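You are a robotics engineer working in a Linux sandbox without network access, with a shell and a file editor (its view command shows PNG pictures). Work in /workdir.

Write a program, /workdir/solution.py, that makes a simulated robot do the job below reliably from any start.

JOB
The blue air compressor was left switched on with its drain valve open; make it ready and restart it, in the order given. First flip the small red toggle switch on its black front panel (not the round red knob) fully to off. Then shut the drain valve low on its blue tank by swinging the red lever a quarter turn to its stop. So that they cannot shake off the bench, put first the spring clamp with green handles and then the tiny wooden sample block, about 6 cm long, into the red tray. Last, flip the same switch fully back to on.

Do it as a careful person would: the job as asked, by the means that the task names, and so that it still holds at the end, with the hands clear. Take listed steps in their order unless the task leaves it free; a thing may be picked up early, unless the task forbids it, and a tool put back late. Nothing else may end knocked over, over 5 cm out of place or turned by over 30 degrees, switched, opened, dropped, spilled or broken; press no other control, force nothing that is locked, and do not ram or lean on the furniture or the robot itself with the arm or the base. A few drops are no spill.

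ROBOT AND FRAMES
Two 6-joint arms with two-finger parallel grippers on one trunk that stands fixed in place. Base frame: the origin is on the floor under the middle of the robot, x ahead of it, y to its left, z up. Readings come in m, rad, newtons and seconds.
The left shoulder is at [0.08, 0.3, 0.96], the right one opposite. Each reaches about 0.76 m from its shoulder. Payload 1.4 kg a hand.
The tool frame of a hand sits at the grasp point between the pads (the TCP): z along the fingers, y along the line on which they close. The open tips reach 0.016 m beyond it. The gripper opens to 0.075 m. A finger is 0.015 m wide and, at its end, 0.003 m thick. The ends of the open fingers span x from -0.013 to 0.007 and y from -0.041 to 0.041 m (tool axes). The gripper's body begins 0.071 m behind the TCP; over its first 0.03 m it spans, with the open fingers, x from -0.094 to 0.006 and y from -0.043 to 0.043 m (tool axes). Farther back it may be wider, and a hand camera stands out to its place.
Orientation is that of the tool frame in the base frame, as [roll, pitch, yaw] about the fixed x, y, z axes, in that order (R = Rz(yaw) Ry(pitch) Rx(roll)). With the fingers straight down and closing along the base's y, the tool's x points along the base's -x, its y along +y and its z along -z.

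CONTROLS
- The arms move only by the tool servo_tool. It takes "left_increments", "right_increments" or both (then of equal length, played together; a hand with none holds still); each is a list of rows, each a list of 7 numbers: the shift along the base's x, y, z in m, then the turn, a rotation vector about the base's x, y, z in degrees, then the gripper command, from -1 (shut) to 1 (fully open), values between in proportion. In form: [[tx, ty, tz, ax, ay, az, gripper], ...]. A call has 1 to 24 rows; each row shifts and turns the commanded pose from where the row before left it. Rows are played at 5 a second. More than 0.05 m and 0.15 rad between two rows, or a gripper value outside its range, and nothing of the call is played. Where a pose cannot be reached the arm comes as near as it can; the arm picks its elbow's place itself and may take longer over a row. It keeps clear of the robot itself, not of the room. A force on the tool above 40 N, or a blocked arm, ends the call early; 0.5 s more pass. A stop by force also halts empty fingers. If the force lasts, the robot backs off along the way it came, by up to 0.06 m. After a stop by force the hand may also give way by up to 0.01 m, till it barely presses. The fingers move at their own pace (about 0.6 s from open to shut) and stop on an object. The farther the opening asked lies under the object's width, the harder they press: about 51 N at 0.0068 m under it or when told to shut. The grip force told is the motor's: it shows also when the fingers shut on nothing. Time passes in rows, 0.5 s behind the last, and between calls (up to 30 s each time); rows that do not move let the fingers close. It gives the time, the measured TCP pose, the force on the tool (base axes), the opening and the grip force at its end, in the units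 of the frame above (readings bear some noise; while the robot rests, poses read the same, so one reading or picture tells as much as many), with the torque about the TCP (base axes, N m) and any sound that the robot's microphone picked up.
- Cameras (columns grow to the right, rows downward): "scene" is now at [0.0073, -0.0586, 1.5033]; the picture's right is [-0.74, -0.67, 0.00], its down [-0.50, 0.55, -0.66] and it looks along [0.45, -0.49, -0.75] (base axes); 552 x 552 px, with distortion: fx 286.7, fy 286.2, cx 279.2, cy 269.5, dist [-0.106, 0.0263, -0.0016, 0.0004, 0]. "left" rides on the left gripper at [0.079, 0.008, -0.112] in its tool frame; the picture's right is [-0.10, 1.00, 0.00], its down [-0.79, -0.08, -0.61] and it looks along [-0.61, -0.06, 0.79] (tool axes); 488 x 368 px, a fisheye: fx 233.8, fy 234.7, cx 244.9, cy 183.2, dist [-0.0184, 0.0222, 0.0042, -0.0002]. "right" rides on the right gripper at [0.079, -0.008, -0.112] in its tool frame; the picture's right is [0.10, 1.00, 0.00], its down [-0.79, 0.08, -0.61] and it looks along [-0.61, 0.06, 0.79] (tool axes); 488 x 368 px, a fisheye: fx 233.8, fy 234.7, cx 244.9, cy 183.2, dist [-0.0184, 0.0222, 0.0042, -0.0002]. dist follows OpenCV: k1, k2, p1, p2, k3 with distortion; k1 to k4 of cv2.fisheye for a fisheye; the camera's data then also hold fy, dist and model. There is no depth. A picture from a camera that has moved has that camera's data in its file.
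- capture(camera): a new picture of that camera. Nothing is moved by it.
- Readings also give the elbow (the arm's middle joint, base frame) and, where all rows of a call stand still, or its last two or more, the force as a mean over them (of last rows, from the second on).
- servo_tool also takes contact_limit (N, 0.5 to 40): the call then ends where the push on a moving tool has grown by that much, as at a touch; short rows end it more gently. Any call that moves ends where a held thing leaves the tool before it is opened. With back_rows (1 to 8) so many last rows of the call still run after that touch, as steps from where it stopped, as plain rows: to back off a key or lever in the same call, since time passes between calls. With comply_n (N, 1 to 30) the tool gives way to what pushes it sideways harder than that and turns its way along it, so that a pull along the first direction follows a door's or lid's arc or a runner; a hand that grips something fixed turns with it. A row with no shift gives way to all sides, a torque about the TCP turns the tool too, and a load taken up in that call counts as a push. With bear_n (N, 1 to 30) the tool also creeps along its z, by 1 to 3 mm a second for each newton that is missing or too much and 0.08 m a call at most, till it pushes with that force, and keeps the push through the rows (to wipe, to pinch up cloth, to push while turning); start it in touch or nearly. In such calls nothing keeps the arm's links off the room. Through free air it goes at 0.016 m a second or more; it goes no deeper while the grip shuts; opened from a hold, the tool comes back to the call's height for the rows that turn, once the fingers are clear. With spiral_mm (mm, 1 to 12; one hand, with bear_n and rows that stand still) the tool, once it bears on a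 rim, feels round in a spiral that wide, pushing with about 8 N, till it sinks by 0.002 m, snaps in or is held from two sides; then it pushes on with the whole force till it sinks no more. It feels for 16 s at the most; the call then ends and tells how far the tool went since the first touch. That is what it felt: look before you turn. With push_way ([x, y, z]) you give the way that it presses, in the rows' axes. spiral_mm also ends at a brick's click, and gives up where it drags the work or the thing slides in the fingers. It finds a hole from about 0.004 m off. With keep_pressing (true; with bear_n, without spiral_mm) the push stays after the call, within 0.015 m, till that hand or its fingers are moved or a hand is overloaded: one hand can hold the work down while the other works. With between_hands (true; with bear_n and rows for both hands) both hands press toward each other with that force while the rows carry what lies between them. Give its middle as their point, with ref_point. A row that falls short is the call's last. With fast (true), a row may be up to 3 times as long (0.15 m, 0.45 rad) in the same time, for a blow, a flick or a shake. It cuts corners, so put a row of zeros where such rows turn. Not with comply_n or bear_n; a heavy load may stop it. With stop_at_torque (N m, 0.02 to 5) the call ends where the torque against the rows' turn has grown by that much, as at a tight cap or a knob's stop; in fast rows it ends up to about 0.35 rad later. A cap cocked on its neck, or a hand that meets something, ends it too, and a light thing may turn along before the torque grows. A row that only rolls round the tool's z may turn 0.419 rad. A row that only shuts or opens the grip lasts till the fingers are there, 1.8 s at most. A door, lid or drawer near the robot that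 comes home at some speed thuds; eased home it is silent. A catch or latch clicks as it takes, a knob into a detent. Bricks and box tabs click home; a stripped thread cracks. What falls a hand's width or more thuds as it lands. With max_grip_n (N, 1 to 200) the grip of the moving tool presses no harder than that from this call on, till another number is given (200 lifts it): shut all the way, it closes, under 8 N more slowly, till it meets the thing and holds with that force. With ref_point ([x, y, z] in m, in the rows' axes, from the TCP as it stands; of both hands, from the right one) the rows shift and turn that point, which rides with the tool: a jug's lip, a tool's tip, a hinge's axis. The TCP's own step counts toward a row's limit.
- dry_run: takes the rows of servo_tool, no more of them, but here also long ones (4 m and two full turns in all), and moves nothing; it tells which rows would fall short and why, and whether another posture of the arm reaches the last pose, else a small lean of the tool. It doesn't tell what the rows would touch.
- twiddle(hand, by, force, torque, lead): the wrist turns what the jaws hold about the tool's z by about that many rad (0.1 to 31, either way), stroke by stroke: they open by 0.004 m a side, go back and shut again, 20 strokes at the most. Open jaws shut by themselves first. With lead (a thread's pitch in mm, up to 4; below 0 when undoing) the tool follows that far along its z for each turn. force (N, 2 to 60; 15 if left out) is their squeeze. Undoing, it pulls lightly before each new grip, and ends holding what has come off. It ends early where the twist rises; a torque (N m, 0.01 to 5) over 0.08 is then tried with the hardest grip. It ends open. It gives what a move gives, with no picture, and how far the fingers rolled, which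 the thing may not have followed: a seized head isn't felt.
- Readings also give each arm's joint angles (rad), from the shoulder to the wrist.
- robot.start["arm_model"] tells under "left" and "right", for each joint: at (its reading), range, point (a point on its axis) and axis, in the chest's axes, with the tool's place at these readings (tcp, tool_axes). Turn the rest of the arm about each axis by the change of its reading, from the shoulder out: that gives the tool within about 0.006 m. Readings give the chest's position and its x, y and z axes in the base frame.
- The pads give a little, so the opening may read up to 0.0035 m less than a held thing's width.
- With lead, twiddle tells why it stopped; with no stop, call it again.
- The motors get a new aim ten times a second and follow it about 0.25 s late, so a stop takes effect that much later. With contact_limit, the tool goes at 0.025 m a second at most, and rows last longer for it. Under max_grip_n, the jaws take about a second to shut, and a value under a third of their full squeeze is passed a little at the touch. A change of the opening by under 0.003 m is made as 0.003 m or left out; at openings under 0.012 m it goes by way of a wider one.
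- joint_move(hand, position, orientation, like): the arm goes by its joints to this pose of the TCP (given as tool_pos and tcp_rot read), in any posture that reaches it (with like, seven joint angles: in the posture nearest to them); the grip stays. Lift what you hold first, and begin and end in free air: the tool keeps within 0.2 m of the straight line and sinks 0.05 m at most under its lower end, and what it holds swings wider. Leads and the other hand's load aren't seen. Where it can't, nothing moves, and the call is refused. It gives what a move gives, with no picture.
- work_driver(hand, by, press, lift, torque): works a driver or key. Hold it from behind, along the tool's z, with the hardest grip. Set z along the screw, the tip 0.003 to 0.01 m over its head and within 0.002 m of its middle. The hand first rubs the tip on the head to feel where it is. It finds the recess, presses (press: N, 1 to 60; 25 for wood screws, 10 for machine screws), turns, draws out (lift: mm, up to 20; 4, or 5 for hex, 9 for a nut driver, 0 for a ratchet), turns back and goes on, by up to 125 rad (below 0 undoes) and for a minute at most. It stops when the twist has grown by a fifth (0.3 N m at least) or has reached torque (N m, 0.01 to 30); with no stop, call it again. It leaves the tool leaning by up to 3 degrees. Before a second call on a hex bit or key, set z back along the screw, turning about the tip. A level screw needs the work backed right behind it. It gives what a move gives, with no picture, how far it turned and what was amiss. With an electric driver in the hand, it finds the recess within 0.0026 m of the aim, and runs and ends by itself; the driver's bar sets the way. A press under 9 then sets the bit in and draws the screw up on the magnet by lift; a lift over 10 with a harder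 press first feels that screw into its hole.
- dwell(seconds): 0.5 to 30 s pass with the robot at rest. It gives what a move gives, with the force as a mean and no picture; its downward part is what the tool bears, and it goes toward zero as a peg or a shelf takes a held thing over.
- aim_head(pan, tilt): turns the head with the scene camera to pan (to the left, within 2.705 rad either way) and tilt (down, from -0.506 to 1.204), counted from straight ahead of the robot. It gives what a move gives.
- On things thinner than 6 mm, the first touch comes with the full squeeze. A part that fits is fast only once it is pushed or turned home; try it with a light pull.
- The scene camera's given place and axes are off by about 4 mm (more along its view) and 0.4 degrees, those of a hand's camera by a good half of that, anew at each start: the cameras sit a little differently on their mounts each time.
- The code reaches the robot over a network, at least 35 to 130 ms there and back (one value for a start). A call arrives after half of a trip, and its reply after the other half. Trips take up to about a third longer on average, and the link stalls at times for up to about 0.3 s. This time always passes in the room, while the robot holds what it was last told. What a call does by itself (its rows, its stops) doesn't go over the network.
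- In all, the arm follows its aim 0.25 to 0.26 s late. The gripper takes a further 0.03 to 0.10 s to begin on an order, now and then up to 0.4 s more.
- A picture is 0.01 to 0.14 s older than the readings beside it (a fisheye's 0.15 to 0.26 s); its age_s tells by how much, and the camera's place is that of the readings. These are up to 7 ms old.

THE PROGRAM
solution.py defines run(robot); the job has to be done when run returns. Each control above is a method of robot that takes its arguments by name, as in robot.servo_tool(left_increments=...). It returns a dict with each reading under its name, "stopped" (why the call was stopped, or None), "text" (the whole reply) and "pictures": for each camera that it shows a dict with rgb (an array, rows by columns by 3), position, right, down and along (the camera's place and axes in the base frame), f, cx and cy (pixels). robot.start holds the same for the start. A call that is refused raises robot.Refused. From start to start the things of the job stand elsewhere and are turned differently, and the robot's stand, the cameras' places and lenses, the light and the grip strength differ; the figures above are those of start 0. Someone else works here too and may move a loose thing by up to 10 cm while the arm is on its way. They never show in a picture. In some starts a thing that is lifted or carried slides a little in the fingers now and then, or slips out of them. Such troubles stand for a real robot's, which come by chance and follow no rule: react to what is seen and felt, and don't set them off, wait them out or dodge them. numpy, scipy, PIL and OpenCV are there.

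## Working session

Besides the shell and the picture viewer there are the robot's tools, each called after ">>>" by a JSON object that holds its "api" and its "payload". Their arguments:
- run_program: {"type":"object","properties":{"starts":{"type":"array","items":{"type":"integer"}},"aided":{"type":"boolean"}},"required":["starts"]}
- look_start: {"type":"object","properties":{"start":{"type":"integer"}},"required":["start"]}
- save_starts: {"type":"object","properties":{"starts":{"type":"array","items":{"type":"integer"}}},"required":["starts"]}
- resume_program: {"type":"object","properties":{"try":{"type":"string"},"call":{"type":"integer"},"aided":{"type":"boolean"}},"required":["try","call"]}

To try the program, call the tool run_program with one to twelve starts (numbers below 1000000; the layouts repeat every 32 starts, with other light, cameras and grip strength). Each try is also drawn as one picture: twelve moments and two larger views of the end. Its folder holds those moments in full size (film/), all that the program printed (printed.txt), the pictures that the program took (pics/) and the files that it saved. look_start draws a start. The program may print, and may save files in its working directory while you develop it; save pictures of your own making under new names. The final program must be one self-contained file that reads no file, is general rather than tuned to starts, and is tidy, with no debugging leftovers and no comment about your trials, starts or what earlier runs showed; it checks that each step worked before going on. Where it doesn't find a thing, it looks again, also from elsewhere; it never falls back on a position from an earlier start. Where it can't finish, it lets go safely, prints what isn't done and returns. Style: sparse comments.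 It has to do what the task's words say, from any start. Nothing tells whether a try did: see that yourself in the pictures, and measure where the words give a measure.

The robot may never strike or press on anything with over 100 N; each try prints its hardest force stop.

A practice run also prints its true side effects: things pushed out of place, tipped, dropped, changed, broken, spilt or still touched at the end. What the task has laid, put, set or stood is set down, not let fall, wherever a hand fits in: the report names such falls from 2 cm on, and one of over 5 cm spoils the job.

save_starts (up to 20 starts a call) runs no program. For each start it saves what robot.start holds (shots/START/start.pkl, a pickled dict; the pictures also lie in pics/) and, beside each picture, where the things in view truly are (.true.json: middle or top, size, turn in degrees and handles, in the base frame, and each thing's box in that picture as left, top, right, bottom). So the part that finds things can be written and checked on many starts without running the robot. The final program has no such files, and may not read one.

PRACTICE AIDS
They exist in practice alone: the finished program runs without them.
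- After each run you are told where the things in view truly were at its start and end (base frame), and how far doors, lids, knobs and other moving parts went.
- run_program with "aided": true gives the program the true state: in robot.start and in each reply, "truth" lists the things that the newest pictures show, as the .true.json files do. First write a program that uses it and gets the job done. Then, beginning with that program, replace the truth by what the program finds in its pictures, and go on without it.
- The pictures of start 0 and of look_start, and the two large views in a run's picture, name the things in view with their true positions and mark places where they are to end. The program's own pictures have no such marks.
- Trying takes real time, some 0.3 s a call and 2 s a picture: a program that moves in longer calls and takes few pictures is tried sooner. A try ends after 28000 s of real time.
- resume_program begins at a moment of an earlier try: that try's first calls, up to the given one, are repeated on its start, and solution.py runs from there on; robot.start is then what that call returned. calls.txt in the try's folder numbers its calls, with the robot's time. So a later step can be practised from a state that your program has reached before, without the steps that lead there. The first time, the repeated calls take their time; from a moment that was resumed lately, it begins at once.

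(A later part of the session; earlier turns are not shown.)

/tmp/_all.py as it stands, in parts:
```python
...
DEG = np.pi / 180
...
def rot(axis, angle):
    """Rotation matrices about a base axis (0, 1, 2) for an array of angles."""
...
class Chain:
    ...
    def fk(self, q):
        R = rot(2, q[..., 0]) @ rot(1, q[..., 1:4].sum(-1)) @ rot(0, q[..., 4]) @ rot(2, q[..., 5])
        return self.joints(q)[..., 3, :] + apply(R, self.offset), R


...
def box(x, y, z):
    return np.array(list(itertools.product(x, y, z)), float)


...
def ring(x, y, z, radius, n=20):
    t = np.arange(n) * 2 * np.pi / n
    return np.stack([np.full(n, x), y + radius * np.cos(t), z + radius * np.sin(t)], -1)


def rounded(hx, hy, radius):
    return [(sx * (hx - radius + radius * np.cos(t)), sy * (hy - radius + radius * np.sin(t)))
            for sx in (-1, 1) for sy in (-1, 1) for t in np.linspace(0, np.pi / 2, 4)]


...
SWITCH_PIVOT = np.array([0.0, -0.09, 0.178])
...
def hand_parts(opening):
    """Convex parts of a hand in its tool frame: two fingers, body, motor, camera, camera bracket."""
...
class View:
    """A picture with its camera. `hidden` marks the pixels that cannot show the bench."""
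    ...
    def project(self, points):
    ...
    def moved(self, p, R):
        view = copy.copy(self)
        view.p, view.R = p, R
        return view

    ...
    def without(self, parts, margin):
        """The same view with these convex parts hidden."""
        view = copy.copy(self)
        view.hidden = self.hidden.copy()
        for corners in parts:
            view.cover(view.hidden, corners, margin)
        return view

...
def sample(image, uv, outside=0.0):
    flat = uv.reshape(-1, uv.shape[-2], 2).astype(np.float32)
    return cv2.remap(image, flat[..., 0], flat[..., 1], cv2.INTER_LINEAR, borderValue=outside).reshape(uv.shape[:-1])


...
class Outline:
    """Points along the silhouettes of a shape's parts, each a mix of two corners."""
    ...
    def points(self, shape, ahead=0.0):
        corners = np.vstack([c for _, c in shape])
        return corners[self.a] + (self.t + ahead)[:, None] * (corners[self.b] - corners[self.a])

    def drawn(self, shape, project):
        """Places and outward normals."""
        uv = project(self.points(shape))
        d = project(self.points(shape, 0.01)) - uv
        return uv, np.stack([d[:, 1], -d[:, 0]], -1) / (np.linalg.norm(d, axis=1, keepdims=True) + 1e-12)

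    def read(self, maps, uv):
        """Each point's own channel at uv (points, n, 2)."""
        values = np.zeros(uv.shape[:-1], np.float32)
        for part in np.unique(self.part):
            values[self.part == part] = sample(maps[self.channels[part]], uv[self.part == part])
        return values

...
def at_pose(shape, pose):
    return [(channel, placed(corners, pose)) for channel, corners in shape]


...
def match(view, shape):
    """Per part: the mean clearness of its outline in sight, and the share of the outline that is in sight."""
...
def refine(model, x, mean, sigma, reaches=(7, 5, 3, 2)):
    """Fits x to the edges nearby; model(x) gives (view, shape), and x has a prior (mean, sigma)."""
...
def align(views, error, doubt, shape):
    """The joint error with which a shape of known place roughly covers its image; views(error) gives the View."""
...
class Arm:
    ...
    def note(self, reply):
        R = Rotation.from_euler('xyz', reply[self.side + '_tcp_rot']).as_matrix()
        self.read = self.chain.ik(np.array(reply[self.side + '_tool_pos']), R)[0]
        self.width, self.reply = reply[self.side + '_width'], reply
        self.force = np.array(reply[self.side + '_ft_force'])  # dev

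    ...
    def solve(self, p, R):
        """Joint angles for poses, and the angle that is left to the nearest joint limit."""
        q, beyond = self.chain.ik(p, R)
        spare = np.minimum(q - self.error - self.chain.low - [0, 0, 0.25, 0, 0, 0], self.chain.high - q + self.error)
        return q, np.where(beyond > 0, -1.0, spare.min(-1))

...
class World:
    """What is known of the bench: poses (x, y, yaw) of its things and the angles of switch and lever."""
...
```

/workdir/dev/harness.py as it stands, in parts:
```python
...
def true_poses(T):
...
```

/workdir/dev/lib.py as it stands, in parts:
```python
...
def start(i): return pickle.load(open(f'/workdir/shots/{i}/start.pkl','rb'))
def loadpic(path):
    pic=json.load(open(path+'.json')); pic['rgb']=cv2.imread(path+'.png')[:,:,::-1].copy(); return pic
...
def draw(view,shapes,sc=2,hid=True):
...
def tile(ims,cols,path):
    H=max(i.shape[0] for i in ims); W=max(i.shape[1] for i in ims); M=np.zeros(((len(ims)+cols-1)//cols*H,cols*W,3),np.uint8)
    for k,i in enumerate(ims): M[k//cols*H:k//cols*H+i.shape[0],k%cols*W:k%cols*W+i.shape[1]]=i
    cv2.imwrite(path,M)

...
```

```bash
cd /workdir; cat dev/harness.py; cat dev/build.py; cat dev/lib.py; cat dev/t13.py; cat dev/t28.py; cat dev/tr.sh; ls dev runs
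```

```text
import pickle, time
np.set_printoptions(precision=3, suppress=True, linewidth=170)
VERBOSE = 1
STATE = {'truth': {}, 't': 0.0, 'n': 0, 'pic': 0, 'log': []}


def trace(*a, level=1):
    line = '[%3d %5.1f] ' % (STATE['n'], STATE['t']) + ' '.join(str(x) for x in a)
    with open('trace.txt', 'a') as f:
        f.write(line + '\n')
    if level <= VERBOSE - 1:
        print(line)


def true_poses(T):
    o = {}
    if 'tank drain valve' in T:
        v = T['tank drain valve']; yaw = np.arctan2(-v['axis'][1], -v['axis'][0]); o['compressor'] = np.r_[np.array(v['pivot'][:2]) + rot(2, yaw)[:2, :2] @ [0.005, 0.06], yaw]
    for k, n in (('tray', 'reject tray'), ('block', 'oak sample'), ('timber', 'newel block')):
        if n in T: o[k] = np.r_[T[n]['centre'][:2], T[n]['yaw'] * DEG]
    if 'spring clamp' in T:
        t = T['spring clamp']; y = t['yaw'] * DEG; o['clamp'] = np.r_[np.array(t['centre'][:2]) - rot(2, y)[:2, :2] @ [-0.0129, 0.0218], y]
    return o


def versus(name, pose):
    T = true_poses(STATE['truth'])
    if name not in T or pose is None: return np.round(pose, 3) if pose is not None else ''
    d = pose - T[name]
    return 'off %.0f %.0f %.0f' % (d[0] * 1000, d[1] * 1000, wrap(d[2], 2 * np.pi if name == 'clamp' else np.pi) / DEG)


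def now(name):
    return STATE['truth'].get(name, {}).get('now')


def snap(view, shapes, tag):
    im = view.rgb[:, :, ::-1].copy()
    im[view.hidden > 0] = (im[view.hidden > 0] * 0.8 + [30, 0, 30]).astype(np.uint8)
    for sh in shapes:
        o = Outline(view, sh, 3); uv, n = o.drawn(sh, view.project)
        for p in uv[::2]:
            if np.abs(p).max() < 2000: cv2.circle(im, tuple((p * 16).astype(int)), 10, (0, 255, 255), -1, cv2.LINE_AA, 4)
    cv2.imwrite('fit_%03d_%s.jpg' % (STATE['n'], tag), im, [cv2.IMWRITE_JPEG_QUALITY, 92])


class Spy:
    def __init__(self, robot):
        self._r, self.start, self.Refused = robot, robot.start, robot.Refused
        self._see(robot.start)

    def _see(self, r):
        for t in r.get('truth') or []: STATE['truth'][t['name']] = t
        STATE['t'] = r.get('t', STATE['t'])

    def __getattr__(self, name):
        f = getattr(self._r, name)
        def call(**kw):
            if STATE['n'] > 420: raise SystemExit('dev call limit')
            r = f(**kw); STATE['n'] += 1; self._see(r)
            extra = {k: v for k, v in r.items() if not (k.startswith(('left', 'right', 'chest', 'head')) or k in ('t', 'text', 'truth', 'pictures', 'stopped', 'stops so far'))}
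            if extra or r.get('stopped'): trace('   !', name, extra, r.get('stopped'), level=2)
            if name == 'capture': STATE['pic'] = r
            if name == 'dwell': STATE['dwell'] = r
            STATE['log'].append((name, {k: v for k, v in kw.items()}, {k: v for k, v in r.items() if k != 'pictures'}))
            return r
        return call


def spied(run):
    def go(robot):
        try:
            run(Spy(robot))
        finally:
            pickle.dump(STATE['log'], open('log.pkl', 'wb'))
    return go


_look_down = World.look_down


def _recorded(self, arm, forms, near, *a):
    state = dict(poses=dict(self.poses), side=arm.side, error=arm.error.copy(), load=list(arm.load), name=forms[0].name, near=near.copy(), camera=(arm.camera.p, arm.camera.R))
    out = _look_down(self, arm, forms, near, *a)
    state.update(pic={'pictures': STATE['pic']['pictures']}, dwell={k: v for k, v in STATE['dwell'].items() if k != 'pictures'}, true=true_poses(STATE['truth']))
    pickle.dump(state, open('look_%03d.pkl' % STATE['n'], 'wb'))
    return out


World.look_down = _recorded
import sys,glob,re
src=''.join(open(f).read() for f in sorted(glob.glob('/workdir/dev/parts/*.py')))
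if sys.argv[1:]==['final']:
    src=''.join(l for l in src.splitlines(True) if not l.rstrip().endswith('# dev'))
else:
    src+=open('/workdir/dev/harness.py').read()
    for f in sys.argv[1:]: src+='\n\n'+open(f).read()
    src+='\n\nrun = spied(run)\n'
open('/workdir/solution.py','w').write(src); compile(src,'solution.py','exec'); print(len(src.splitlines()),'lines')
import glob,sys,os,pickle,json,time
_src=''.join(open(f).read() for f in sorted(glob.glob('/workdir/dev/parts/*.py')))
open('/tmp/_all.py','w').write(_src)
exec(compile(_src,'/tmp/_all.py','exec'))
np.set_printoptions(precision=3,suppress=True,linewidth=170)
sys.path.insert(0,'/workdir/dev')
from tab import truth
def start(i): return pickle.load(open(f'/workdir/shots/{i}/start.pkl','rb'))
def loadpic(path):
    pic=json.load(open(path+'.json')); pic['rgb']=cv2.imread(path+'.png')[:,:,::-1].copy(); return pic
def trace(*a,level=1):
    if level<=VERB: print(*a)
VERB=1
def true_poses(T):
    if isinstance(T,list): T={t['name']:t for t in T}
    o={}
    if 'tank drain valve' in T:
        v=T['tank drain valve']; yaw=np.arctan2(-v['axis'][1],-v['axis'][0]); o['compressor']=np.r_[np.array(v['pivot'][:2])+rot(2,yaw)[:2,:2]@[0.005,0.06],yaw]
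    for k,n in (('tray','reject tray'),('block','oak sample'),('timber','newel block')):
        if n in T: o[k]=np.r_[T[n]['centre'][:2],T[n]['yaw']*DEG]
    if 'spring clamp' in T:
        t=T['spring clamp']; y=t['yaw']*DEG; o['clamp']=np.r_[np.array(t['centre'][:2])-rot(2,y)[:2,:2]@[-0.0129,0.0218],y]
    return o
def draw(view,shapes,sc=2,hid=True):
    im=view.rgb[:,:,::-1].copy()
    if hid: im[view.hidden>0]=(im[view.hidden>0]*0.7+[50,0,50]).astype(np.uint8)
    im=cv2.resize(im,None,fx=sc,fy=sc,interpolation=cv2.INTER_CUBIC)
    for sh in shapes:
        o=Outline(view,sh,3); uv,n=o.drawn(sh,view.project)
        for p in uv:
            if np.abs(p).max()<2000: cv2.circle(im,tuple(((p+.5)*sc*16-8).astype(int)),10,(0,255,255),-1,cv2.LINE_AA,4)
    return im
def tile(ims,cols,path):
    H=max(i.shape[0] for i in ims); W=max(i.shape[1] for i in ims); M=np.zeros(((len(ims)+cols-1)//cols*H,cols*W,3),np.uint8)
    for k,i in enumerate(ims): M[k//cols*H:k//cols*H+i.shape[0],k%cols*W:k%cols*W+i.shape[1]]=i
    cv2.imwrite(path,M)

TRUE={}
def versus(name,pose):
    if name not in TRUE or pose is None: return ''
    d=pose-TRUE[name]; return 'off %.0f %.0f %.0f'%(d[0]*1000,d[1]*1000,wrap(d[2],2*np.pi if name=='clamp' else np.pi)/DEG)
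def snap(*a): pass
def now(n): return None
from lib import *
import lib
def replay(path):
    s=pickle.load(open(path,'rb')); n=int(path.split('start')[1].split('/')[0])
    class R: pass
    r=R(); r.start=start(n%32 if n>71 else n); r.dwell=lambda **k:s['dwell']; r.capture=lambda **k:s['pic']
    w=World(r); w.poses=dict(s['poses']); w.forms={k:v for k,v in dict(tray=TRAY,timber=TIMBER,clamp=CLAMP,block=FORMS['block'][0]).items() if k in w.poses}
    a=w.arms[s['side']=='right']; a.error=s['error']; a.load=s['load']
    if 'camera' in s: a.camera=a.camera.moved(*s['camera'])
    lib.TRUE.clear(); lib.TRUE.update(s['true'])
    return w,a,s
if __name__=='__main__':
  for f in ('142','145'):
    w,a,s=replay(f'/workdir/runs/012_start9/look_{f}.pkl')
    views=a.look(); th=FORMS['block'][0]
    guess=np.r_[a.error,s['near']]
    model=lambda x:(views(x[:6]),at_pose(th.shape,x[6:]))
    x=refine(model,guess,guess,np.r_[a.DOUBT/2,.05,.05,.5],(10,7,5,3,2))
    v,sh=model(x); print(x, rating(v,th,x[6:]), match(v,sh))
    o=Outline(v,sh[:1],3); uv,n=o.drawn(sh[:1],v.project)
    print(np.round(o.contrast(v.maps,v.hidden,uv[:,None],n,2.0)[0][:,0],1))
    c=uv.mean(0).astype(int); im=draw(v,[sh],5,False)[(c[1]-45)*5:(c[1]+45)*5,(c[0]-65)*5:(c[0]+65)*5] if c[1]>45 else draw(v,[sh],5,False)[:450,(c[0]-65)*5:(c[0]+65)*5]
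    cv2.imwrite(f'/tmp/b{f}.png',im)
    print(v.rgb[c[1],c[0]-60:c[0]+60:6].T)
from t13 import *
ims=[]
for f in sys.argv[1].split(','):
    w,a,s=replay(f'/workdir/runs/{f}.pkl'.replace(':','/look_')); w.edge=-0.42; n=s['name']
    views=a.look(); marks,error=w.landmarks(a,views,n!='tray')
    th=TRAY if n=='tray' else FORMS[n][0]; near=s['near']; edges,guess=w.edges(th,near),np.r_[error,near]
    x=refine(lambda x:(views(x[:6]),at_pose(edges,x[6:])+marks),guess,guess,np.r_[a.DOUBT,0.006,.006,.06],(10,7,5,3,2))
    v=views(x[:6]); sh=at_pose(edges,x[6:]); print(f,x,versus(n,x[6:]), match(v,sh), w.belief(v,th,x[6:]), rating(v,th,x[6:],0.004*(n!='tray')))
    o=Outline(v,sh,6); uv,nn=o.drawn(sh,v.project); c,seen=o.contrast(v.maps,v.hidden,uv[:,None],nn,2.0); print(np.round(c[seen],1))
    ims.append(draw(v,[sh+marks],2))
tile(ims,2,'/tmp/a.png')
#!/bin/bash
# tr.sh run [from to]: short trace
f=$(ls -d /workdir/runs/$1* | head -1)/trace.txt
if [ -n "$2" ]; then awk -F'[][ ]+' -v a=$2 -v b=$3 '$2>=a && $2<=b' $f | grep -v capture | cut -c1-175
else grep -v ' go \|capture\|travel\|twist' $f | sed 's/ \[ *-\?[0-9]*\.\( \+-\?[0-9]*\.\)\{5\}\] dp/ dp/' | cut -c1-150; fi
dev:
ba.py
ba2.py
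ba3.py
blk.py
build.py
cam.py
exp2.py
exp3.py
exp4.py
exp5.py
exp6.py
front.py
grip.py
harness.py
kin.py
lib.py
mont.py
parts
sheet.py
t10.py
t11.py
t12.py
t13.py
t14.py
t15.py
t16.py
t17.py
t18.py
t19.py
t2.py
t20.py
t21.py
t22.py
t23.py
t24.py
t25.py
t26.py
t27.py
t28.py
t29.py
t3.py
t30.py
t31.py
t32.py
t4.py
t5.py
t6.py
t7.py
t8.py
t9.py
t_kin.py
tab.py
tab2.py
tr.sh

runs:
003_start4
004_start4
005_start4
006_start1
006_start4
006_start6
007_start4
007_start9
008_start0
008_start4
008_start7
008_start9
011_start9
012_start9
013_start0
013_start16
013_start4
013_start7
014_start12
014_start25
014_start30
014_start4
014_start5
014_start7
```

```bash
cd /workdir; ls runs/014_start25/ | head -60; dev/tr.sh 014_start25 | head -70
```

```text
calls.txt
film
film.png
fit_011_block.jpg
fit_011_clamp.jpg
fit_011_timber.jpg
fit_011_tray.jpg
fit_014_panel.jpg
fit_017_panel.jpg
fit_021_panel.jpg
fit_032_panel.jpg
fit_036_panel.jpg
fit_047_panel.jpg
fit_054_panel.jpg
fit_074_panel.jpg
fit_077_panel.jpg
fit_080_panel.jpg
fit_098_panel.jpg
fit_101_panel.jpg
fit_106_panel.jpg
fit_116_panel.jpg
fit_119_panel.jpg
fit_130_panel.jpg
fit_137_panel.jpg
fit_155_panel.jpg
fit_160_clamp.jpg
fit_160_tray.jpg
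fit_163_clamp.jpg
fit_166_clamp.jpg
fit_184_clamp.jpg
fit_190_clamp.jpg
fit_193_clamp.jpg
fit_203_miss.jpg
fit_206_tray.jpg
fit_209_miss.jpg
fit_212_tray.jpg
fit_215_miss.jpg
fit_218_tray.jpg
fit_228_clamp.jpg
fit_228_tray.jpg
fit_232_clamp.jpg
fit_235_clamp.jpg
fit_250_clamp.jpg
fit_250_tray.jpg
fit_253_clamp.jpg
fit_257_clamp.jpg
fit_266_tray.jpg
fit_279_clamp.jpg
fit_283_block.jpg
fit_283_tray.jpg
fit_286_block.jpg
fit_291_block.jpg
fit_300_tray.jpg
fit_311_block.jpg
fit_316_panel.jpg
fit_321_panel.jpg
fit_336_panel.jpg
log.pkl
look_163.pkl
look_166.pkl
[ 11  20.7] spot tray [1. 0. 0. 0.] off 6 6 -0
[ 11  20.7] spot timber [0.83 0.83 0.   0.  ] off 5 10 0
[ 11  20.7] spot clamp [0.92 0.   0.   0.  ] off 2 8 -1
[ 11  20.7] spot block [0.93 0.93 0.54 0.  ] off 4 5 1
[ 11  20.7] stroke switch left from 24: cost 0.59 ypr [  0.   2. -90.] sw 0 lead 22 turn 17 open 0.037 gaps [ 2. 38. 63.]
[ 14  39.4] panel left dp [  4.   7. -11.] angles [43.8 93.9] true 23.9 90.0 [0.5 1.  0.2 0.1 0.  0.  0.6] [1. 1.]
[ 17  41.9] panel left dp [  9.   8. -21.] angles [16.5 91.1] true 23.9 90.0 [0.9 0.8 0.6 0.5 0.  0.  0.4] [1. 1.]
[ 21  45.3] panel left dp [  9.   7. -19.] angles [23.4 91.2] true 23.9 90.0 [1.  0.9 0.5 0.4 0.  0.  0.4] [1. 1.]
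[ 27  52.0]    ! servo_tool {'stopped in row 2 (left hand)': 'the force on the tool passed its limit at 40 N (the readings are from after the stop); t
[ 27  52.0] STOPPED stopped in row 2 (left hand): the force on the tool passed its limit at 40 N (the readings are from after the stop); the commanded
[ 28  53.1] stroke switch left from 23: cost 0.59 ypr [  0.   2. -90.] sw 0 lead 21 turn 17 open 0.037 gaps [ 3. 41. 63.]
[ 32  57.1] panel left dp [ 12.  14. -22.] angles [19.4 89.5] true 23.9 90.0 [1.  0.9 0.5 1.  0.  0.  0.3] [1. 1.]
[ 36  60.3] panel left dp [ 11.  13. -20.] angles [18.9 90. ] true 23.9 90.0 [1.  0.9 0.5 0.7 0.  0.  0.3] [1. 1.]
[ 42  67.0]    ! servo_tool {'stopped in row 2 (left hand)': 'the force on the tool passed its limit at 40 N (the readings are from after the stop); t
[ 42  67.0] STOPPED stopped in row 2 (left hand): the force on the tool passed its limit at 40 N (the readings are from after the stop); the commanded
[ 43  68.2] stroke switch left from 19: cost 0.47 ypr [ -0.  -4. -90.] sw 0 lead 23 turn 11 open 0.037 gaps [ 2. 37. 62.]
[ 47  72.5] panel left dp [ 13.  13. -22.] angles [16.6 91. ] true 23.9 90.0 [1.  0.9 0.7 0.9 0.  0.  0.4] [1. 1.]
[ 54  78.6] panel left dp [ 12.  12. -19.] angles [20.6 89. ] true 23.9 90.0 [1.  1.  0.7 0.9 0.  0.  0.4] [1. 1.]
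[ 63  88.1] pinched 0.007 force [-1.   0.3  2.8]
[ 68  92.7]    ! servo_tool {'heard': 'click'} None
[ 69  94.0] pressed [-2. 28. 12. 59. -1. 10.] [ 1.4 -1.4  3.2]
[ 74  98.6] panel left dp [ 14.  15. -20.] angles [-28.8  88.7] true -24.0 90.0 [0.9 1.  0.8 1.  0.  0.  0.4] [1. 1.]
[ 74  98.6] stroke valve left from 89: cost 3.88 ypr [ -15.   12. -106.] sw 0 lead 76 turn 52 open 0.071 gaps [ 2. 18. 19.]
[ 77 103.4] panel left dp [ 10.  16. -18.] angles [-26.1  88.2] true -24.0 90.0 [0.8 1.  0.9 1.  1.  0.  0.7] [1. 1.]
[ 80 105.6] panel left dp [ 10.  18. -17.] angles [-25.9  89.7] true -24.0 90.0 [0.7 1.  0.8 1.  0.9 0.  0.5] [1. 1.]
[ 83 109.7] pinched 0.0523 force [-6.8  1.7  1.9]
[ 98 125.0] panel left dp [  9.  16. -18.] angles [-25.6  40.7] true -24.0 42.1 [0.7 1.  0.9 0.9 1.  0.  0.6] [1. 1.]
[ 98 125.0] stroke valve left from 41: cost 2.18 ypr [ -20.   12. -106.] sw 0 lead 29 turn 52 open 0.072 gaps [ 1. 13. 12.]
[101 128.2] panel left dp [  9.  16. -15.] angles [-25.4  40.2] true -24.0 42.1 [0.8 1.  0.9 0.9 1.  0.  0.6] [1. 1.]
[106 132.6] panel left dp [  8.  17. -16.] angles [-25.7  40.6] true -24.0 42.1 [0.9 1.  0.9 0.9 0.9 0.  0.5] [1. 1.]
[111 138.0] BLOCKED
[113 139.9] stroke valve left from 41: cost 2.19 ypr [ -20.   12. -106.] sw 0 lead 29 turn 52 open 0.072 gaps [ 1. 13. 12.]
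[116 143.0] panel left dp [  9.  17. -16.] angles [-24.1  40.7] true -24.0 42.1 [0.8 1.  0.9 0.9 1.  0.  0.6] [1. 1.]
[119 145.2] panel left dp [  9.  19. -15.] angles [-26.2  40.4] true -24.0 42.1 [0.9 1.  0.9 1.  0.9 0.  0.5] [1. 1.]
[125 151.7] BLOCKED
[127 153.8] stroke valve left from 40: cost 2.16 ypr [ -20.   12. -100.] sw 0 lead 35 turn 46 open 0.072 gaps [ 2. 12. 21.]
[130 156.8] panel left dp [  7.  16. -16.] angles [-23.6  41.2] true -24.0 42.1 [0.8 1.  0.8 0.9 1.  0.  0.6] [1. 1.]
[137 163.0] panel left dp [  6.  16. -16.] angles [-28.1  40.3] true -24.0 42.1 [0.9 1.  1.  0.8 0.9 0.  0.5] [1. 1.]
[144 171.9] pinched 0.0183 force [-9.3  2.6  0.1]
[155 182.6] panel left dp [  6.  14. -17.] angles [-27.1  -1.6] true -24.0 -0.0 [0.8 1.  0.9 1.  0.9 0.  0.5] [1. 1.]
[160 192.0] spot tray [1. 0. 0. 0.] off 6 6 -0
[160 192.0] spot clamp [0.9 0.  0.  0. ] off 3 8 -1
[160 192.0] carry clamp left cost 5.23 pick 0.28 lay inf (best 2.63) lean -16 width 0.041  RELAY
[163 205.1] look clamp left 0.99 marks 6 dp [-5.  9. -6.] change [-3. -3.  1.] off -0 5 1
[166 208.5] look clamp left 0.89 marks 6 dp [-2. 12. -7.] change [-6.  1.  0.] off -6 7 1
[173 216.6] gripped clamp 0.041 [-1. -0.  0.] [ 0.8 -0.4  0.6]
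[174 218.9] lifted clamp 0.041
[179 227.9] down 0.0406 [ 3. -0.  5.] [-0.9  0.4  4.8]
[184 233.0] look clamp left 1.05 marks 6 dp [-7. 17. -3.] change [ 0.  2. -1.] off -2 7 1
[184 233.0] carry clamp right cost 3.15 pick 0.51 lay 2.64 (best 2.63) lean -32 width 0.041  
[190 250.7] look clamp right 1.14 marks 5 dp [-4. -5. -6.] change [-4. -0.  0.] off -6 7 2
[193 254.2] look clamp right 1.07 marks 5 dp [-7. -6. -6.] change [-3. -2.  0.] off -9 5 2
[199 261.6] gripped clamp 0.041 [ 1. -2.  1.] [-5.1 -4.8  0.1]
[200 263.6] lifted clamp 0.041
[200 263.6] berth [-0.022  0.     3.142] 3.19
[203 270.5] look tray NOT SEEN 0.50
[206 273.6] spot tray [0.84 0.84 0.   0.  ] off 7 6 0
[206 273.6] berth [-0.022  0.011  3.142] 3.34
[209 279.4] look tray NOT SEEN 0.49
[212 282.0] spot tray [0.79 0.   0.   0.  ] off 7 6 0
[212 282.0] berth [-0.022  0.011  3.142] 2.66
[215 287.8] look tray NOT SEEN 0.49
[218 290.4] spot tray [0.81 0.   0.   0.  ] off 7 6 1
[218 290.4] berth [-0.022  0.011  3.142] 2.69
[219 295.4] BLOCKED
[228 312.7] spot tray [1. 0. 0. 0.] off 6 6 0
[228 312.7] spot clamp [0.89 0.   0.   0.  ] off 5 9 0
[228 312.7] carry clamp right cost 3.38 pick 0.51 lay 2.87 (best 2.64) lean -32 width 0.041  
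[232 327.6] look clamp right 1.14 marks 5 dp [-3. -3. -8.] change [-9. -1.  1.] off -4 7 2
[235 330.5] look clamp right 1.08 marks 5 dp [-6. -4. -6.] change [-4. -1.  0.] off -8 6 2
```

```bash
cd /workdir; cat dev/ba3.py; cat dev/ba2.py; cat dev/mont.py
```

```text
# true hand poses of all hand pictures (panel looks too), by a free camera fit against the true places
from t13 import *
lib.VERB=0
out={}
for d in sorted(glob.glob('/workdir/runs/01[2-9]*')+glob.glob('/workdir/runs/0[2-9]*')):
    if len(sys.argv)>1 and not any(k in d for k in sys.argv[1].split(',')): continue
    log=pickle.load(open(d+'/log.pkl','rb')); n0=int(d.split('start')[1])
    class R: start=start(n0%32 if n0>71 else n0)
    w=World(R); TT={}
    caps=[n for n,(name,kw,r) in enumerate(log) if name=='capture']; pics=sorted(glob.glob(d+'/pics/*.png'))[3:]
    for n,f in zip(caps,pics):
        side=log[n][1]['camera']
        for t in log[n][2].get('truth') or []: TT[t['name']]=t
        if side=='scene' or ('start7' in d and n>160): continue
        a=w.arms[side=='right']; a.note(log[n-1][2]); pic=loadpic(f[:-4]); v0=View(pic); p,Rr=a.chain.fk(a.read)
        cam=v0.moved(Rr.T@(v0.p-p),Rr.T@v0.R).without(hand_parts(a.width)[:3],4)
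        T=true_poses(TT); held=log[n-1][2][side+'_gripper_force']>5
        if 'compressor' not in T: continue
        sh=at_pose(compressor_shape(np.radians(TT['compressor switch']['now']),np.radians(abs(TT['tank drain valve']['now']))),T['compressor'])+at_pose(TRAY.shape,T['tray'])
        free=lambda p: np.abs((p[:2]-T['tray'][:2])@rot(2,T['tray'][2])[:2,:2]/[.13,.095]).max()>1
        if not held:
            if 'clamp' in T and free(T['clamp']): sh=at_pose(CLAMP.shape,T['clamp'])+sh
            if 'block' in T and free(T['block']): sh=at_pose(FORMS['block'][0].shape[:1],T['block'])+sh
        def views(x):
            Rt=Rr@Rotation.from_rotvec(x[3:]).as_matrix(); return cam.moved(p+x[:3]+Rt@cam.p,Rt@cam.R)
        sig=np.r_[[.012]*3,[.06]*3]; x=align(views,np.zeros(6),sig,sh); x=refine(lambda x:(views(x),sh),x,np.zeros(6),sig,(12,8,6,4,3,2))
        c,s=match(views(x),sh)
        if c@s<1.2: continue
        out.setdefault((d[14:],side),[]).append((n,a.read,x,held,a.chain))
        print(d[14:],side[0],n,'L' if held else ' ',np.round(a.read,1),'dp',np.round(x[:3]*1000).astype(int),'dr',np.round(x[3:]*1000).astype(int),'%.1f'%(c@s))
pickle.dump({k:[e[:4] for e in v] for k,v in out.items()},open('/tmp/err.pkl','wb'))
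from t13 import *
from scipy.sparse import lil_matrix
lib.VERB=0
names='thx thy top lip fx fy fz r1 r2 bl bw bh'.split()
g0=np.array([.1237,.0886,.06,.005,.1173,.0831,0.0,.016,.012,.06,.03,.019])
def shapes(g,T,load):
    out=[('rosy',placed(np.vstack([prism(rounded(g[0],g[1],g[7]),(g[2]-g[3],g[2])),prism(rounded(g[4],g[5],g[8]),(g[6],))]),T['tray']))]
    def free(p): return np.abs((p[:2]-T['tray'][:2])@rot(2,T['tray'][2])[:2,:2]/[.13,.095]).max()>1
    groups=[out]
    if 'block' in T and free(T['block']): groups.append([('pale',placed(box((-g[9]/2,g[9]/2),(-g[10]/2,g[10]/2),(g[11],)),T['block']))])
    if 'clamp' in T and free(T['clamp']) and not load: groups.append(at_pose(CLAMP.shape,T['clamp']))
    groups.append(at_pose(compressor_shape(-SWITCH_THROW,0),T['compressor']))
    return groups
data=[]
for f in sorted(glob.glob('/workdir/runs/01[2-9]*/look_*.pkl')):
    if 'start7' in f and int(f[-7:-4])>160: continue
    w,a,s=replay(f); v=a.look()(a.error); T=s['true']
    if s['load'] and s['name']=='tray' and a.width>0.05: T.pop('block',0)
    data.append([f[14:],v,T,bool(s['load']),np.zeros(6),a])
def cam(v,x): return v.moved(v.p+x[:3],Rotation.from_rotvec(x[3:]).as_matrix()@v.R)
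g=g0.copy()
for it,reach in enumerate((14,10,7,5,4,3,3,2)):
    A=np.zeros((len(g)+6*len(data),)*2); b=np.zeros(len(A)); stats=[]
    for k,(f,v,T,load,x,a) in enumerate(data):
        idx=np.r_[np.arange(len(g)),len(g)+6*k+np.arange(6)]; vv=cam(v,x); st=[]
        for j,sh in enumerate(shapes(g,T,load)):
            o=Outline(vv,sh,3); uv,n=o.drawn(sh,vv.project)
            along=np.arange(-reach,reach+.1,.25); pr=uv[:,None]+along[:,None]*n[:,None]
            drop=o.read(vv.maps,pr-n[:,None])-o.read(vv.maps,pr+n[:,None]); best=(drop*np.exp(-.5*(along/reach)**2)).argmax(1); off=along[best]; peak=drop.max(1)
            wt=np.clip(peak/.5-.3,0,1)*(sample(vv.hidden.astype(np.float32),pr,1.0).max(1)<.01)/(1+(off/(reach/2))**2)**2*0.2
            J=np.zeros((len(uv),len(idx)))
            for i in range(len(idx)):
                d=np.zeros(len(idx)); d[i]=1e-4
                J[:,i]=((cam(v,x+d[len(g):]).project(o.points(shapes(g+d[:len(g)],T,load)[j]))-uv)*n).sum(1)/1e-4
            A[np.ix_(idx,idx)]+=J.T@(wt[:,None]*J); b[idx]+=J.T@(wt*off); st.append((sh[0][0][:2],int(wt.sum()*5),round(float(np.sqrt((wt*off**2).sum()/(wt.sum()+1e-9))),1)))
        stats.append(st)
    sig=np.r_[np.full(len(g),0.002 if it>2 else 1e-5),np.tile([.012]*3+[.04]*3,len(data))]; cur=np.r_[g-g0,np.concatenate([d[4] for d in data])]
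    step=np.linalg.solve(A+np.diag(sig**-2),b-cur/sig**2); g+=step[:len(g)]
    for k,d in enumerate(data): d[4]=d[4]+step[len(g)+6*k:][:6]
print({n:round(float(x*1000),1) for n,x in zip(names,g)})
out={}
for (f,v,T,load,x,a),st in zip(data,stats):
    vv=cam(v,x); R=vv.R@a.camera.R.T; p=vv.p-R@a.camera.p; q=a.chain.ik(p,R)[0]; out[f]=q
    print(f[4:],'L' if load else ' ','err',np.round((q-a.read)*1000).astype(int),'dp',np.round((p-a.chain.fk(a.read)[0])*1000).astype(int),' '.join('%s%d/%.1f'%s for s in st if s[1]))
pickle.dump(out,open('/tmp/trueq.pkl','wb'))
import sys,cv2,numpy as np,os
# usage: mont.py out cols scale files...
out=sys.argv[1]; cols=int(sys.argv[2]); sc=float(sys.argv[3]); ims=[]
for f in sys.argv[4:]:
    crop=None
    if ':' in f: f,c=f.split(':'); crop=list(map(int,c.split(',')))
    im=cv2.imread(f)
    if crop: im=im[crop[1]:crop[3],crop[0]:crop[2]]
    im=cv2.resize(im,None,fx=sc,fy=sc,interpolation=cv2.INTER_CUBIC if sc>1 else cv2.INTER_AREA)
    cv2.putText(im,'/'.join(f.split('/')[-3::2])[-28:],(4,14),0,0.5,(0,255,255),1)
    ims.append(im)
H=max(i.shape[0] for i in ims); W=max(i.shape[1] for i in ims)
rows=(len(ims)+cols-1)//cols
M=np.zeros((rows*H,cols*W,3),np.uint8)
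for k,i in enumerate(ims): M[k//cols*H:k//cols*H+i.shape[0],k%cols*W:k%cols*W+i.shape[1]]=i
cv2.imwrite(out,M)
```

```bash
cd /workdir; R=runs/014_start25; python dev/mont.py /tmp/a.png 3 1.3 $R/fit_014_panel.jpg $R/fit_021_panel.jpg $R/fit_054_panel.jpg $R/fit_077_panel.jpg $R/fit_106_panel.jpg runs/014_start4/$(ls runs/014_start4 | grep panel | sed -n 2p)
```

```text
(no output)
```

View /tmp/a.png

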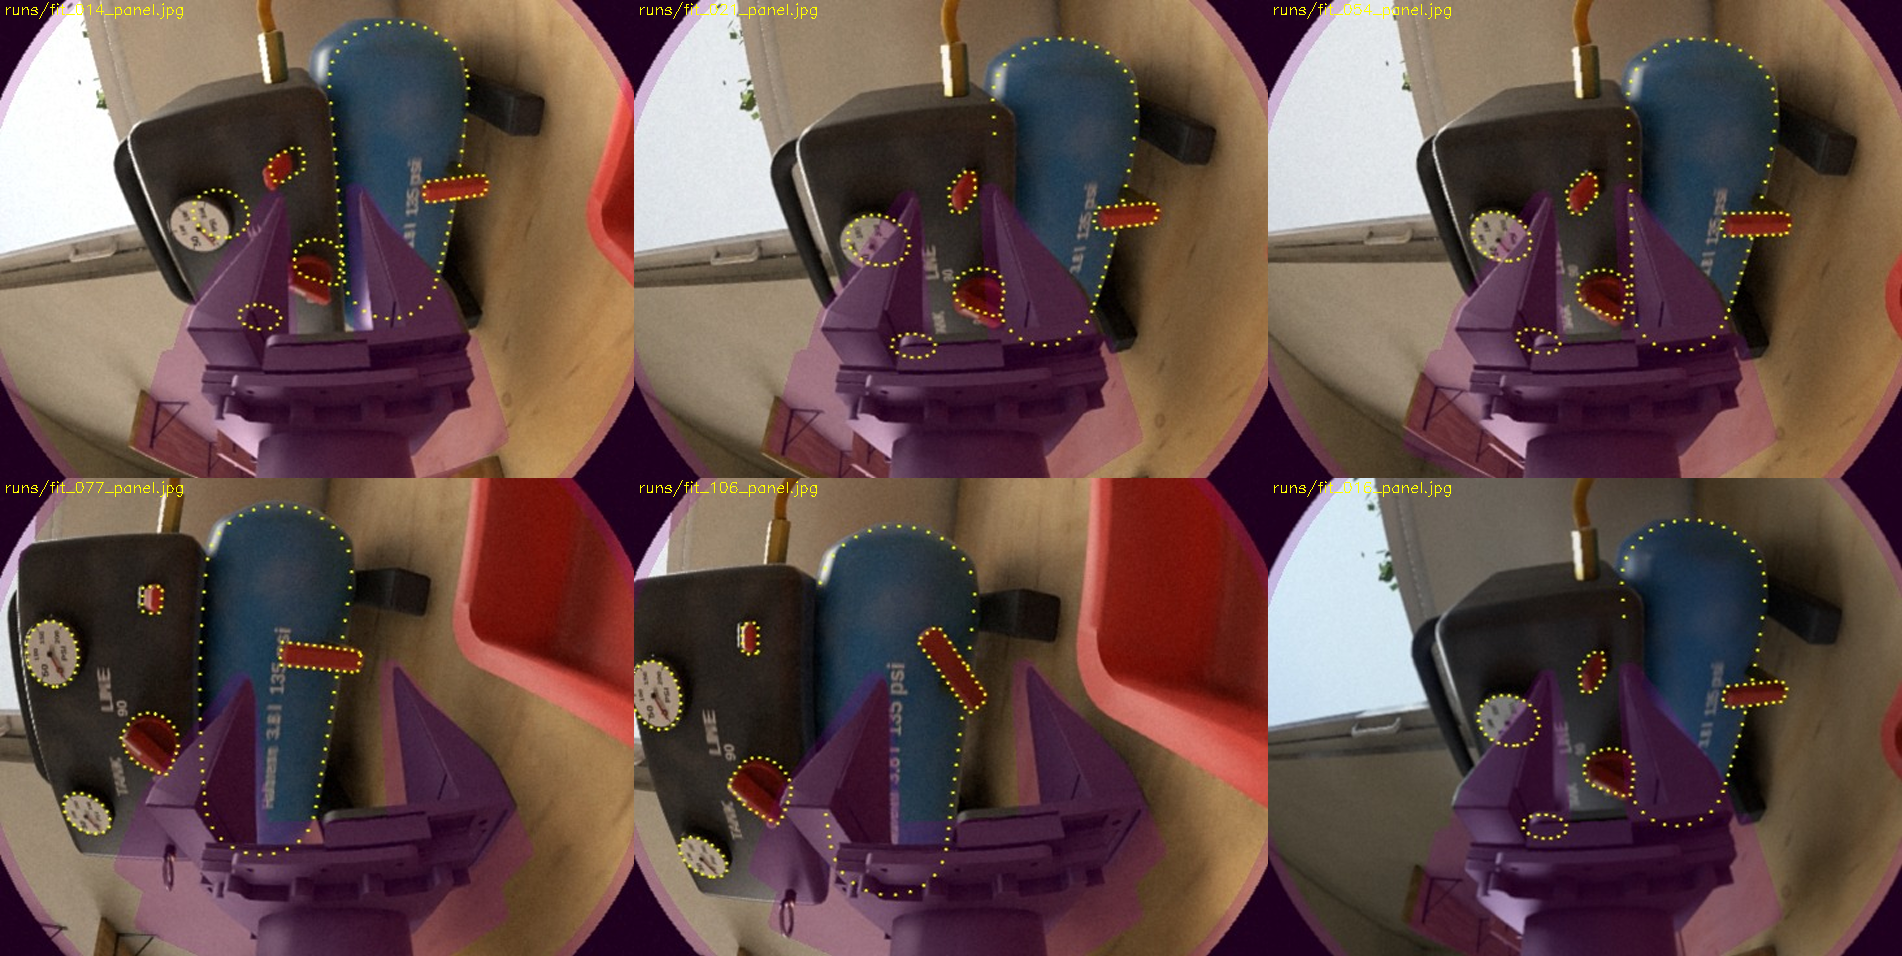

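```bash
cd /workdir/dev; cat > ba4.py <<'EOF'
# calibrate the compressor model on the hand pictures of the panel
from t13 import *
lib.VERB=0
P=dict(hx0=.006,hx1=.144,hy=.123,hz0=.155,hz1=.283,tx=.079,tz=.091,tr=.0606,th=.1187,tc=.0525,gx=-.0112,gy=.06,gz=.2402,gr=.0203,kr=.019,kd=-.006,kf=-.02,kw=.002,kl=.0187,
       p0=-.025,p1=-.0035,pw=.0068,pt=.0035,lt=.0039,l0=-.0432,l1=.0048,lw=.0062,vx=-.008,ch=.005)
names=list(P); g0=np.array(list(P.values()))
def shape(g,sw,lv):
    p=type('p',(),dict(zip(names,g)))
    paddle=box((p.p0,p.p1),(-p.pw,p.pw),(-p.pt,p.pt))@rot(1,sw).T+SWITCH_PIVOT
    lever=box((-p.lt,p.lt),(p.l0,p.l1),(-p.lw,p.lw))@rot(0,-lv).T+[p.vx,-.06,.052]
    knob=np.vstack([ring(0,0,.178,p.kr),ring(p.kd,0,.178,p.kr),box((p.kf,0),(-p.kw,p.kw),(-p.kl,p.kl))@rot(0,45*DEG).T+[0,0,.178]])
    hz,hh=(p.hz0+p.hz1)/2,(p.hz1-p.hz0)/2
    housing=np.array([(x,y,z+hz) for x,c in ((p.hx0,p.ch),(p.hx0+p.ch,0),(p.hx1,0)) for y,z in rounded(p.hy-c,hh-c,0.012-c)])
    tank=np.array([(p.tx+p.tr*np.cos(b)*np.cos(a),s*(p.th+p.tc*np.sin(b)),p.tz+p.tr*np.cos(b)*np.sin(a)) for s in (-1,1) for b in np.linspace(0,1.45,7) for a in np.arange(32)*np.pi/16])
    return [('red',paddle),('red',lever),('red',knob),('bright',ring(p.gx,-p.gy,p.gz,p.gr)),('bright',ring(p.gx,p.gy,p.gz,p.gr)),('black',housing),('blue',tank)]
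def load(pattern):
  data=[]
  for d in sorted(glob.glob(pattern)):
    if not os.path.exists(d+'/log.pkl'): continue
    log=pickle.load(open(d+'/log.pkl','rb')); n0=int(d.split('start')[1])
    class R: start=start(n0%32 if n0>71 else n0)
    w=World(R); TT={}
    caps=[n for n,(name,kw,r) in enumerate(log) if name=='capture']; pics=sorted(glob.glob(d+'/pics/*.png'))[3:]
    for n,f in zip(caps,pics):
        side=log[n][1]['camera']
        for t in log[n][2].get('truth') or []: TT[t['name']]=t
        if not os.path.exists(d+'/fit_%03d_panel.jpg'%(n+1)): continue
        a=w.arms[side=='right']; a.note(log[n-1][2]); pic=loadpic(f[:-4]); v0=View(pic); p,Rr=a.chain.fk(a.read)
        r,g_,b=np.moveaxis(cv2.GaussianBlur(pic['rgb'].astype(np.float32),(0,0),.7),-1,0)
        v0.maps['black']=-np.log(np.maximum(r,b)+15)/.3
        cam=v0.moved(Rr.T@(v0.p-p),Rr.T@v0.R).without(hand_parts(a.width)[:3],4)
        data.append(dict(tag=d[14:]+':%d'%(n+1),cam=cam,p=p,R=Rr,T=true_poses(TT)['compressor'],ang=(np.radians(TT['compressor switch']['now']),np.radians(abs(TT['tank drain valve']['now']))),x=np.zeros(6),read=a.read,chain=a.chain,width=a.width,side=side,start=n0))
  return data
def views(e,x):
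    Rt=e['R']@Rotation.from_rotvec(x[3:]).as_matrix(); return e['cam'].moved(e['p']+x[:3]+Rt@e['cam'].p,Rt@e['cam'].R)
if __name__=='__main__':
  data=load('/workdir/runs/01[2-9]*')[::2]; print(len(data))
  sig=np.r_[[.012]*3,[.06]*3]
  for e in data:
    sh=at_pose(shape(g0,*e['ang']),e['T'])
    x=align(lambda x:views(e,x),np.zeros(6),sig,sh); e['x']=refine(lambda x:(views(e,x),sh),x,np.zeros(6),sig,(14,10,8,6,4))
  g=g0.copy()
  for it,reach in enumerate((10,8,6,5,4,3,3,2)):
    A=np.zeros((len(g)+6*len(data),)*2); b=np.zeros(len(A))
    for k,e in enumerate(data):
        idx=np.r_[np.arange(len(g)),len(g)+6*k+np.arange(6)]; x=e['x']; vv=views(e,x); S=lambda g:at_pose(shape(g,*e['ang']),e['T']); sh=S(g)
        o=Outline(vv,sh,3); uv,n=o.drawn(sh,vv.project)
        along=np.arange(-reach,reach+.1,.25); pr=uv[:,None]+along[:,None]*n[:,None]
        drop=o.read(vv.maps,pr-n[:,None])-o.read(vv.maps,pr+n[:,None]); best=(drop*np.exp(-.5*(along/reach)**2)).argmax(1); off=along[best]; peak=drop.max(1)
        wt=np.clip(peak/.5-.3,0,1)*(sample(vv.hidden.astype(np.float32),pr,1.0).max(1)<.01)/(1+(off/(reach/2))**2)**2*0.2
        J=np.zeros((len(uv),len(idx))); pts=o.points(sh)
        for i in range(len(idx)):
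            d=np.zeros(len(idx)); d[i]=1e-4
            J[:,i]=(((vv.project(o.points(S(g+d[:len(g)]))) if i<len(g) else views(e,x+d[len(g):]).project(pts))-uv)*n).sum(1)/1e-4
        A[np.ix_(idx,idx)]+=J.T@(wt[:,None]*J); b[idx]+=J.T@(wt*off)
    sg=np.r_[np.full(len(g),0.002),np.tile(sig,len(data))]; cur=np.r_[g-g0,np.concatenate([e['x'] for e in data])]
    step=np.linalg.solve(A+np.diag(sg**-2),b-cur/sg**2); g+=step[:len(g)]
    for k,e in enumerate(data): e['x']=e['x']+step[len(g)+6*k:][:6]
  print({n:(round(float(x0*1000),1),round(float(x*1000),1)) for n,x0,x in zip(names,g0,g)})
  C=np.array([match(views(e,e['x']),at_pose(shape(g,*e['ang']),e['T']))[0] for e in data]); print(np.round(np.percentile(C,(10,50,90),axis=0),2))
  tile([draw(views(e,e['x']),[at_pose(shape(g,*e['ang']),e['T'])],1,False) for e in data[::len(data)//12][:12]],4,'/tmp/a.png')
  pickle.dump(g,open('/tmp/g.pkl','wb'))
EOF
time python ba4.py
```

```text
85
{'hx0': (6.0, 4.8), 'hx1': (144.0, 146.2), 'hy': (123.0, 127.6), 'hz0': (155.0, 152.2), 'hz1': (283.0, 278.4), 'tx': (79.0, 80.3), 'tz': (91.0, 93.9), 'tr': (60.6, 64.9), 'th': (118.7, 117.9), 'tc': (52.5, 52.9), 'gx': (-11.2, -10.4), 'gy': (60.0, 60.1), 'gz': (240.2, 240.4), 'gr': (20.3, 19.9), 'kr': (19.0, 17.3), 'kd': (-6.0, -9.5), 'kf': (-20.0, -19.9), 'kw': (2.0, 0.3), 'kl': (18.7, 16.7), 'p0': (-25.0, -25.8), 'p1': (-3.5, -1.0), 'pw': (6.8, 6.5), 'pt': (3.5, 2.7), 'lt': (3.9, 3.4), 'l0': (-43.2, -44.0), 'l1': (4.8, 5.5), 'lw': (6.2, 6.6), 'vx': (-8.0, -7.7), 'ch': (5.0, 4.5)}
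[[0.83 0.99 0.86 0.81 0.   0.44 0.49]
 [0.98 1.   0.93 0.96 0.88 0.61 0.6 ]
 [1.   1.   0.99 1.   0.99 0.82 0.72]]
real	1m14.104s
user	1m13.199s
sys	0m2.161s
```

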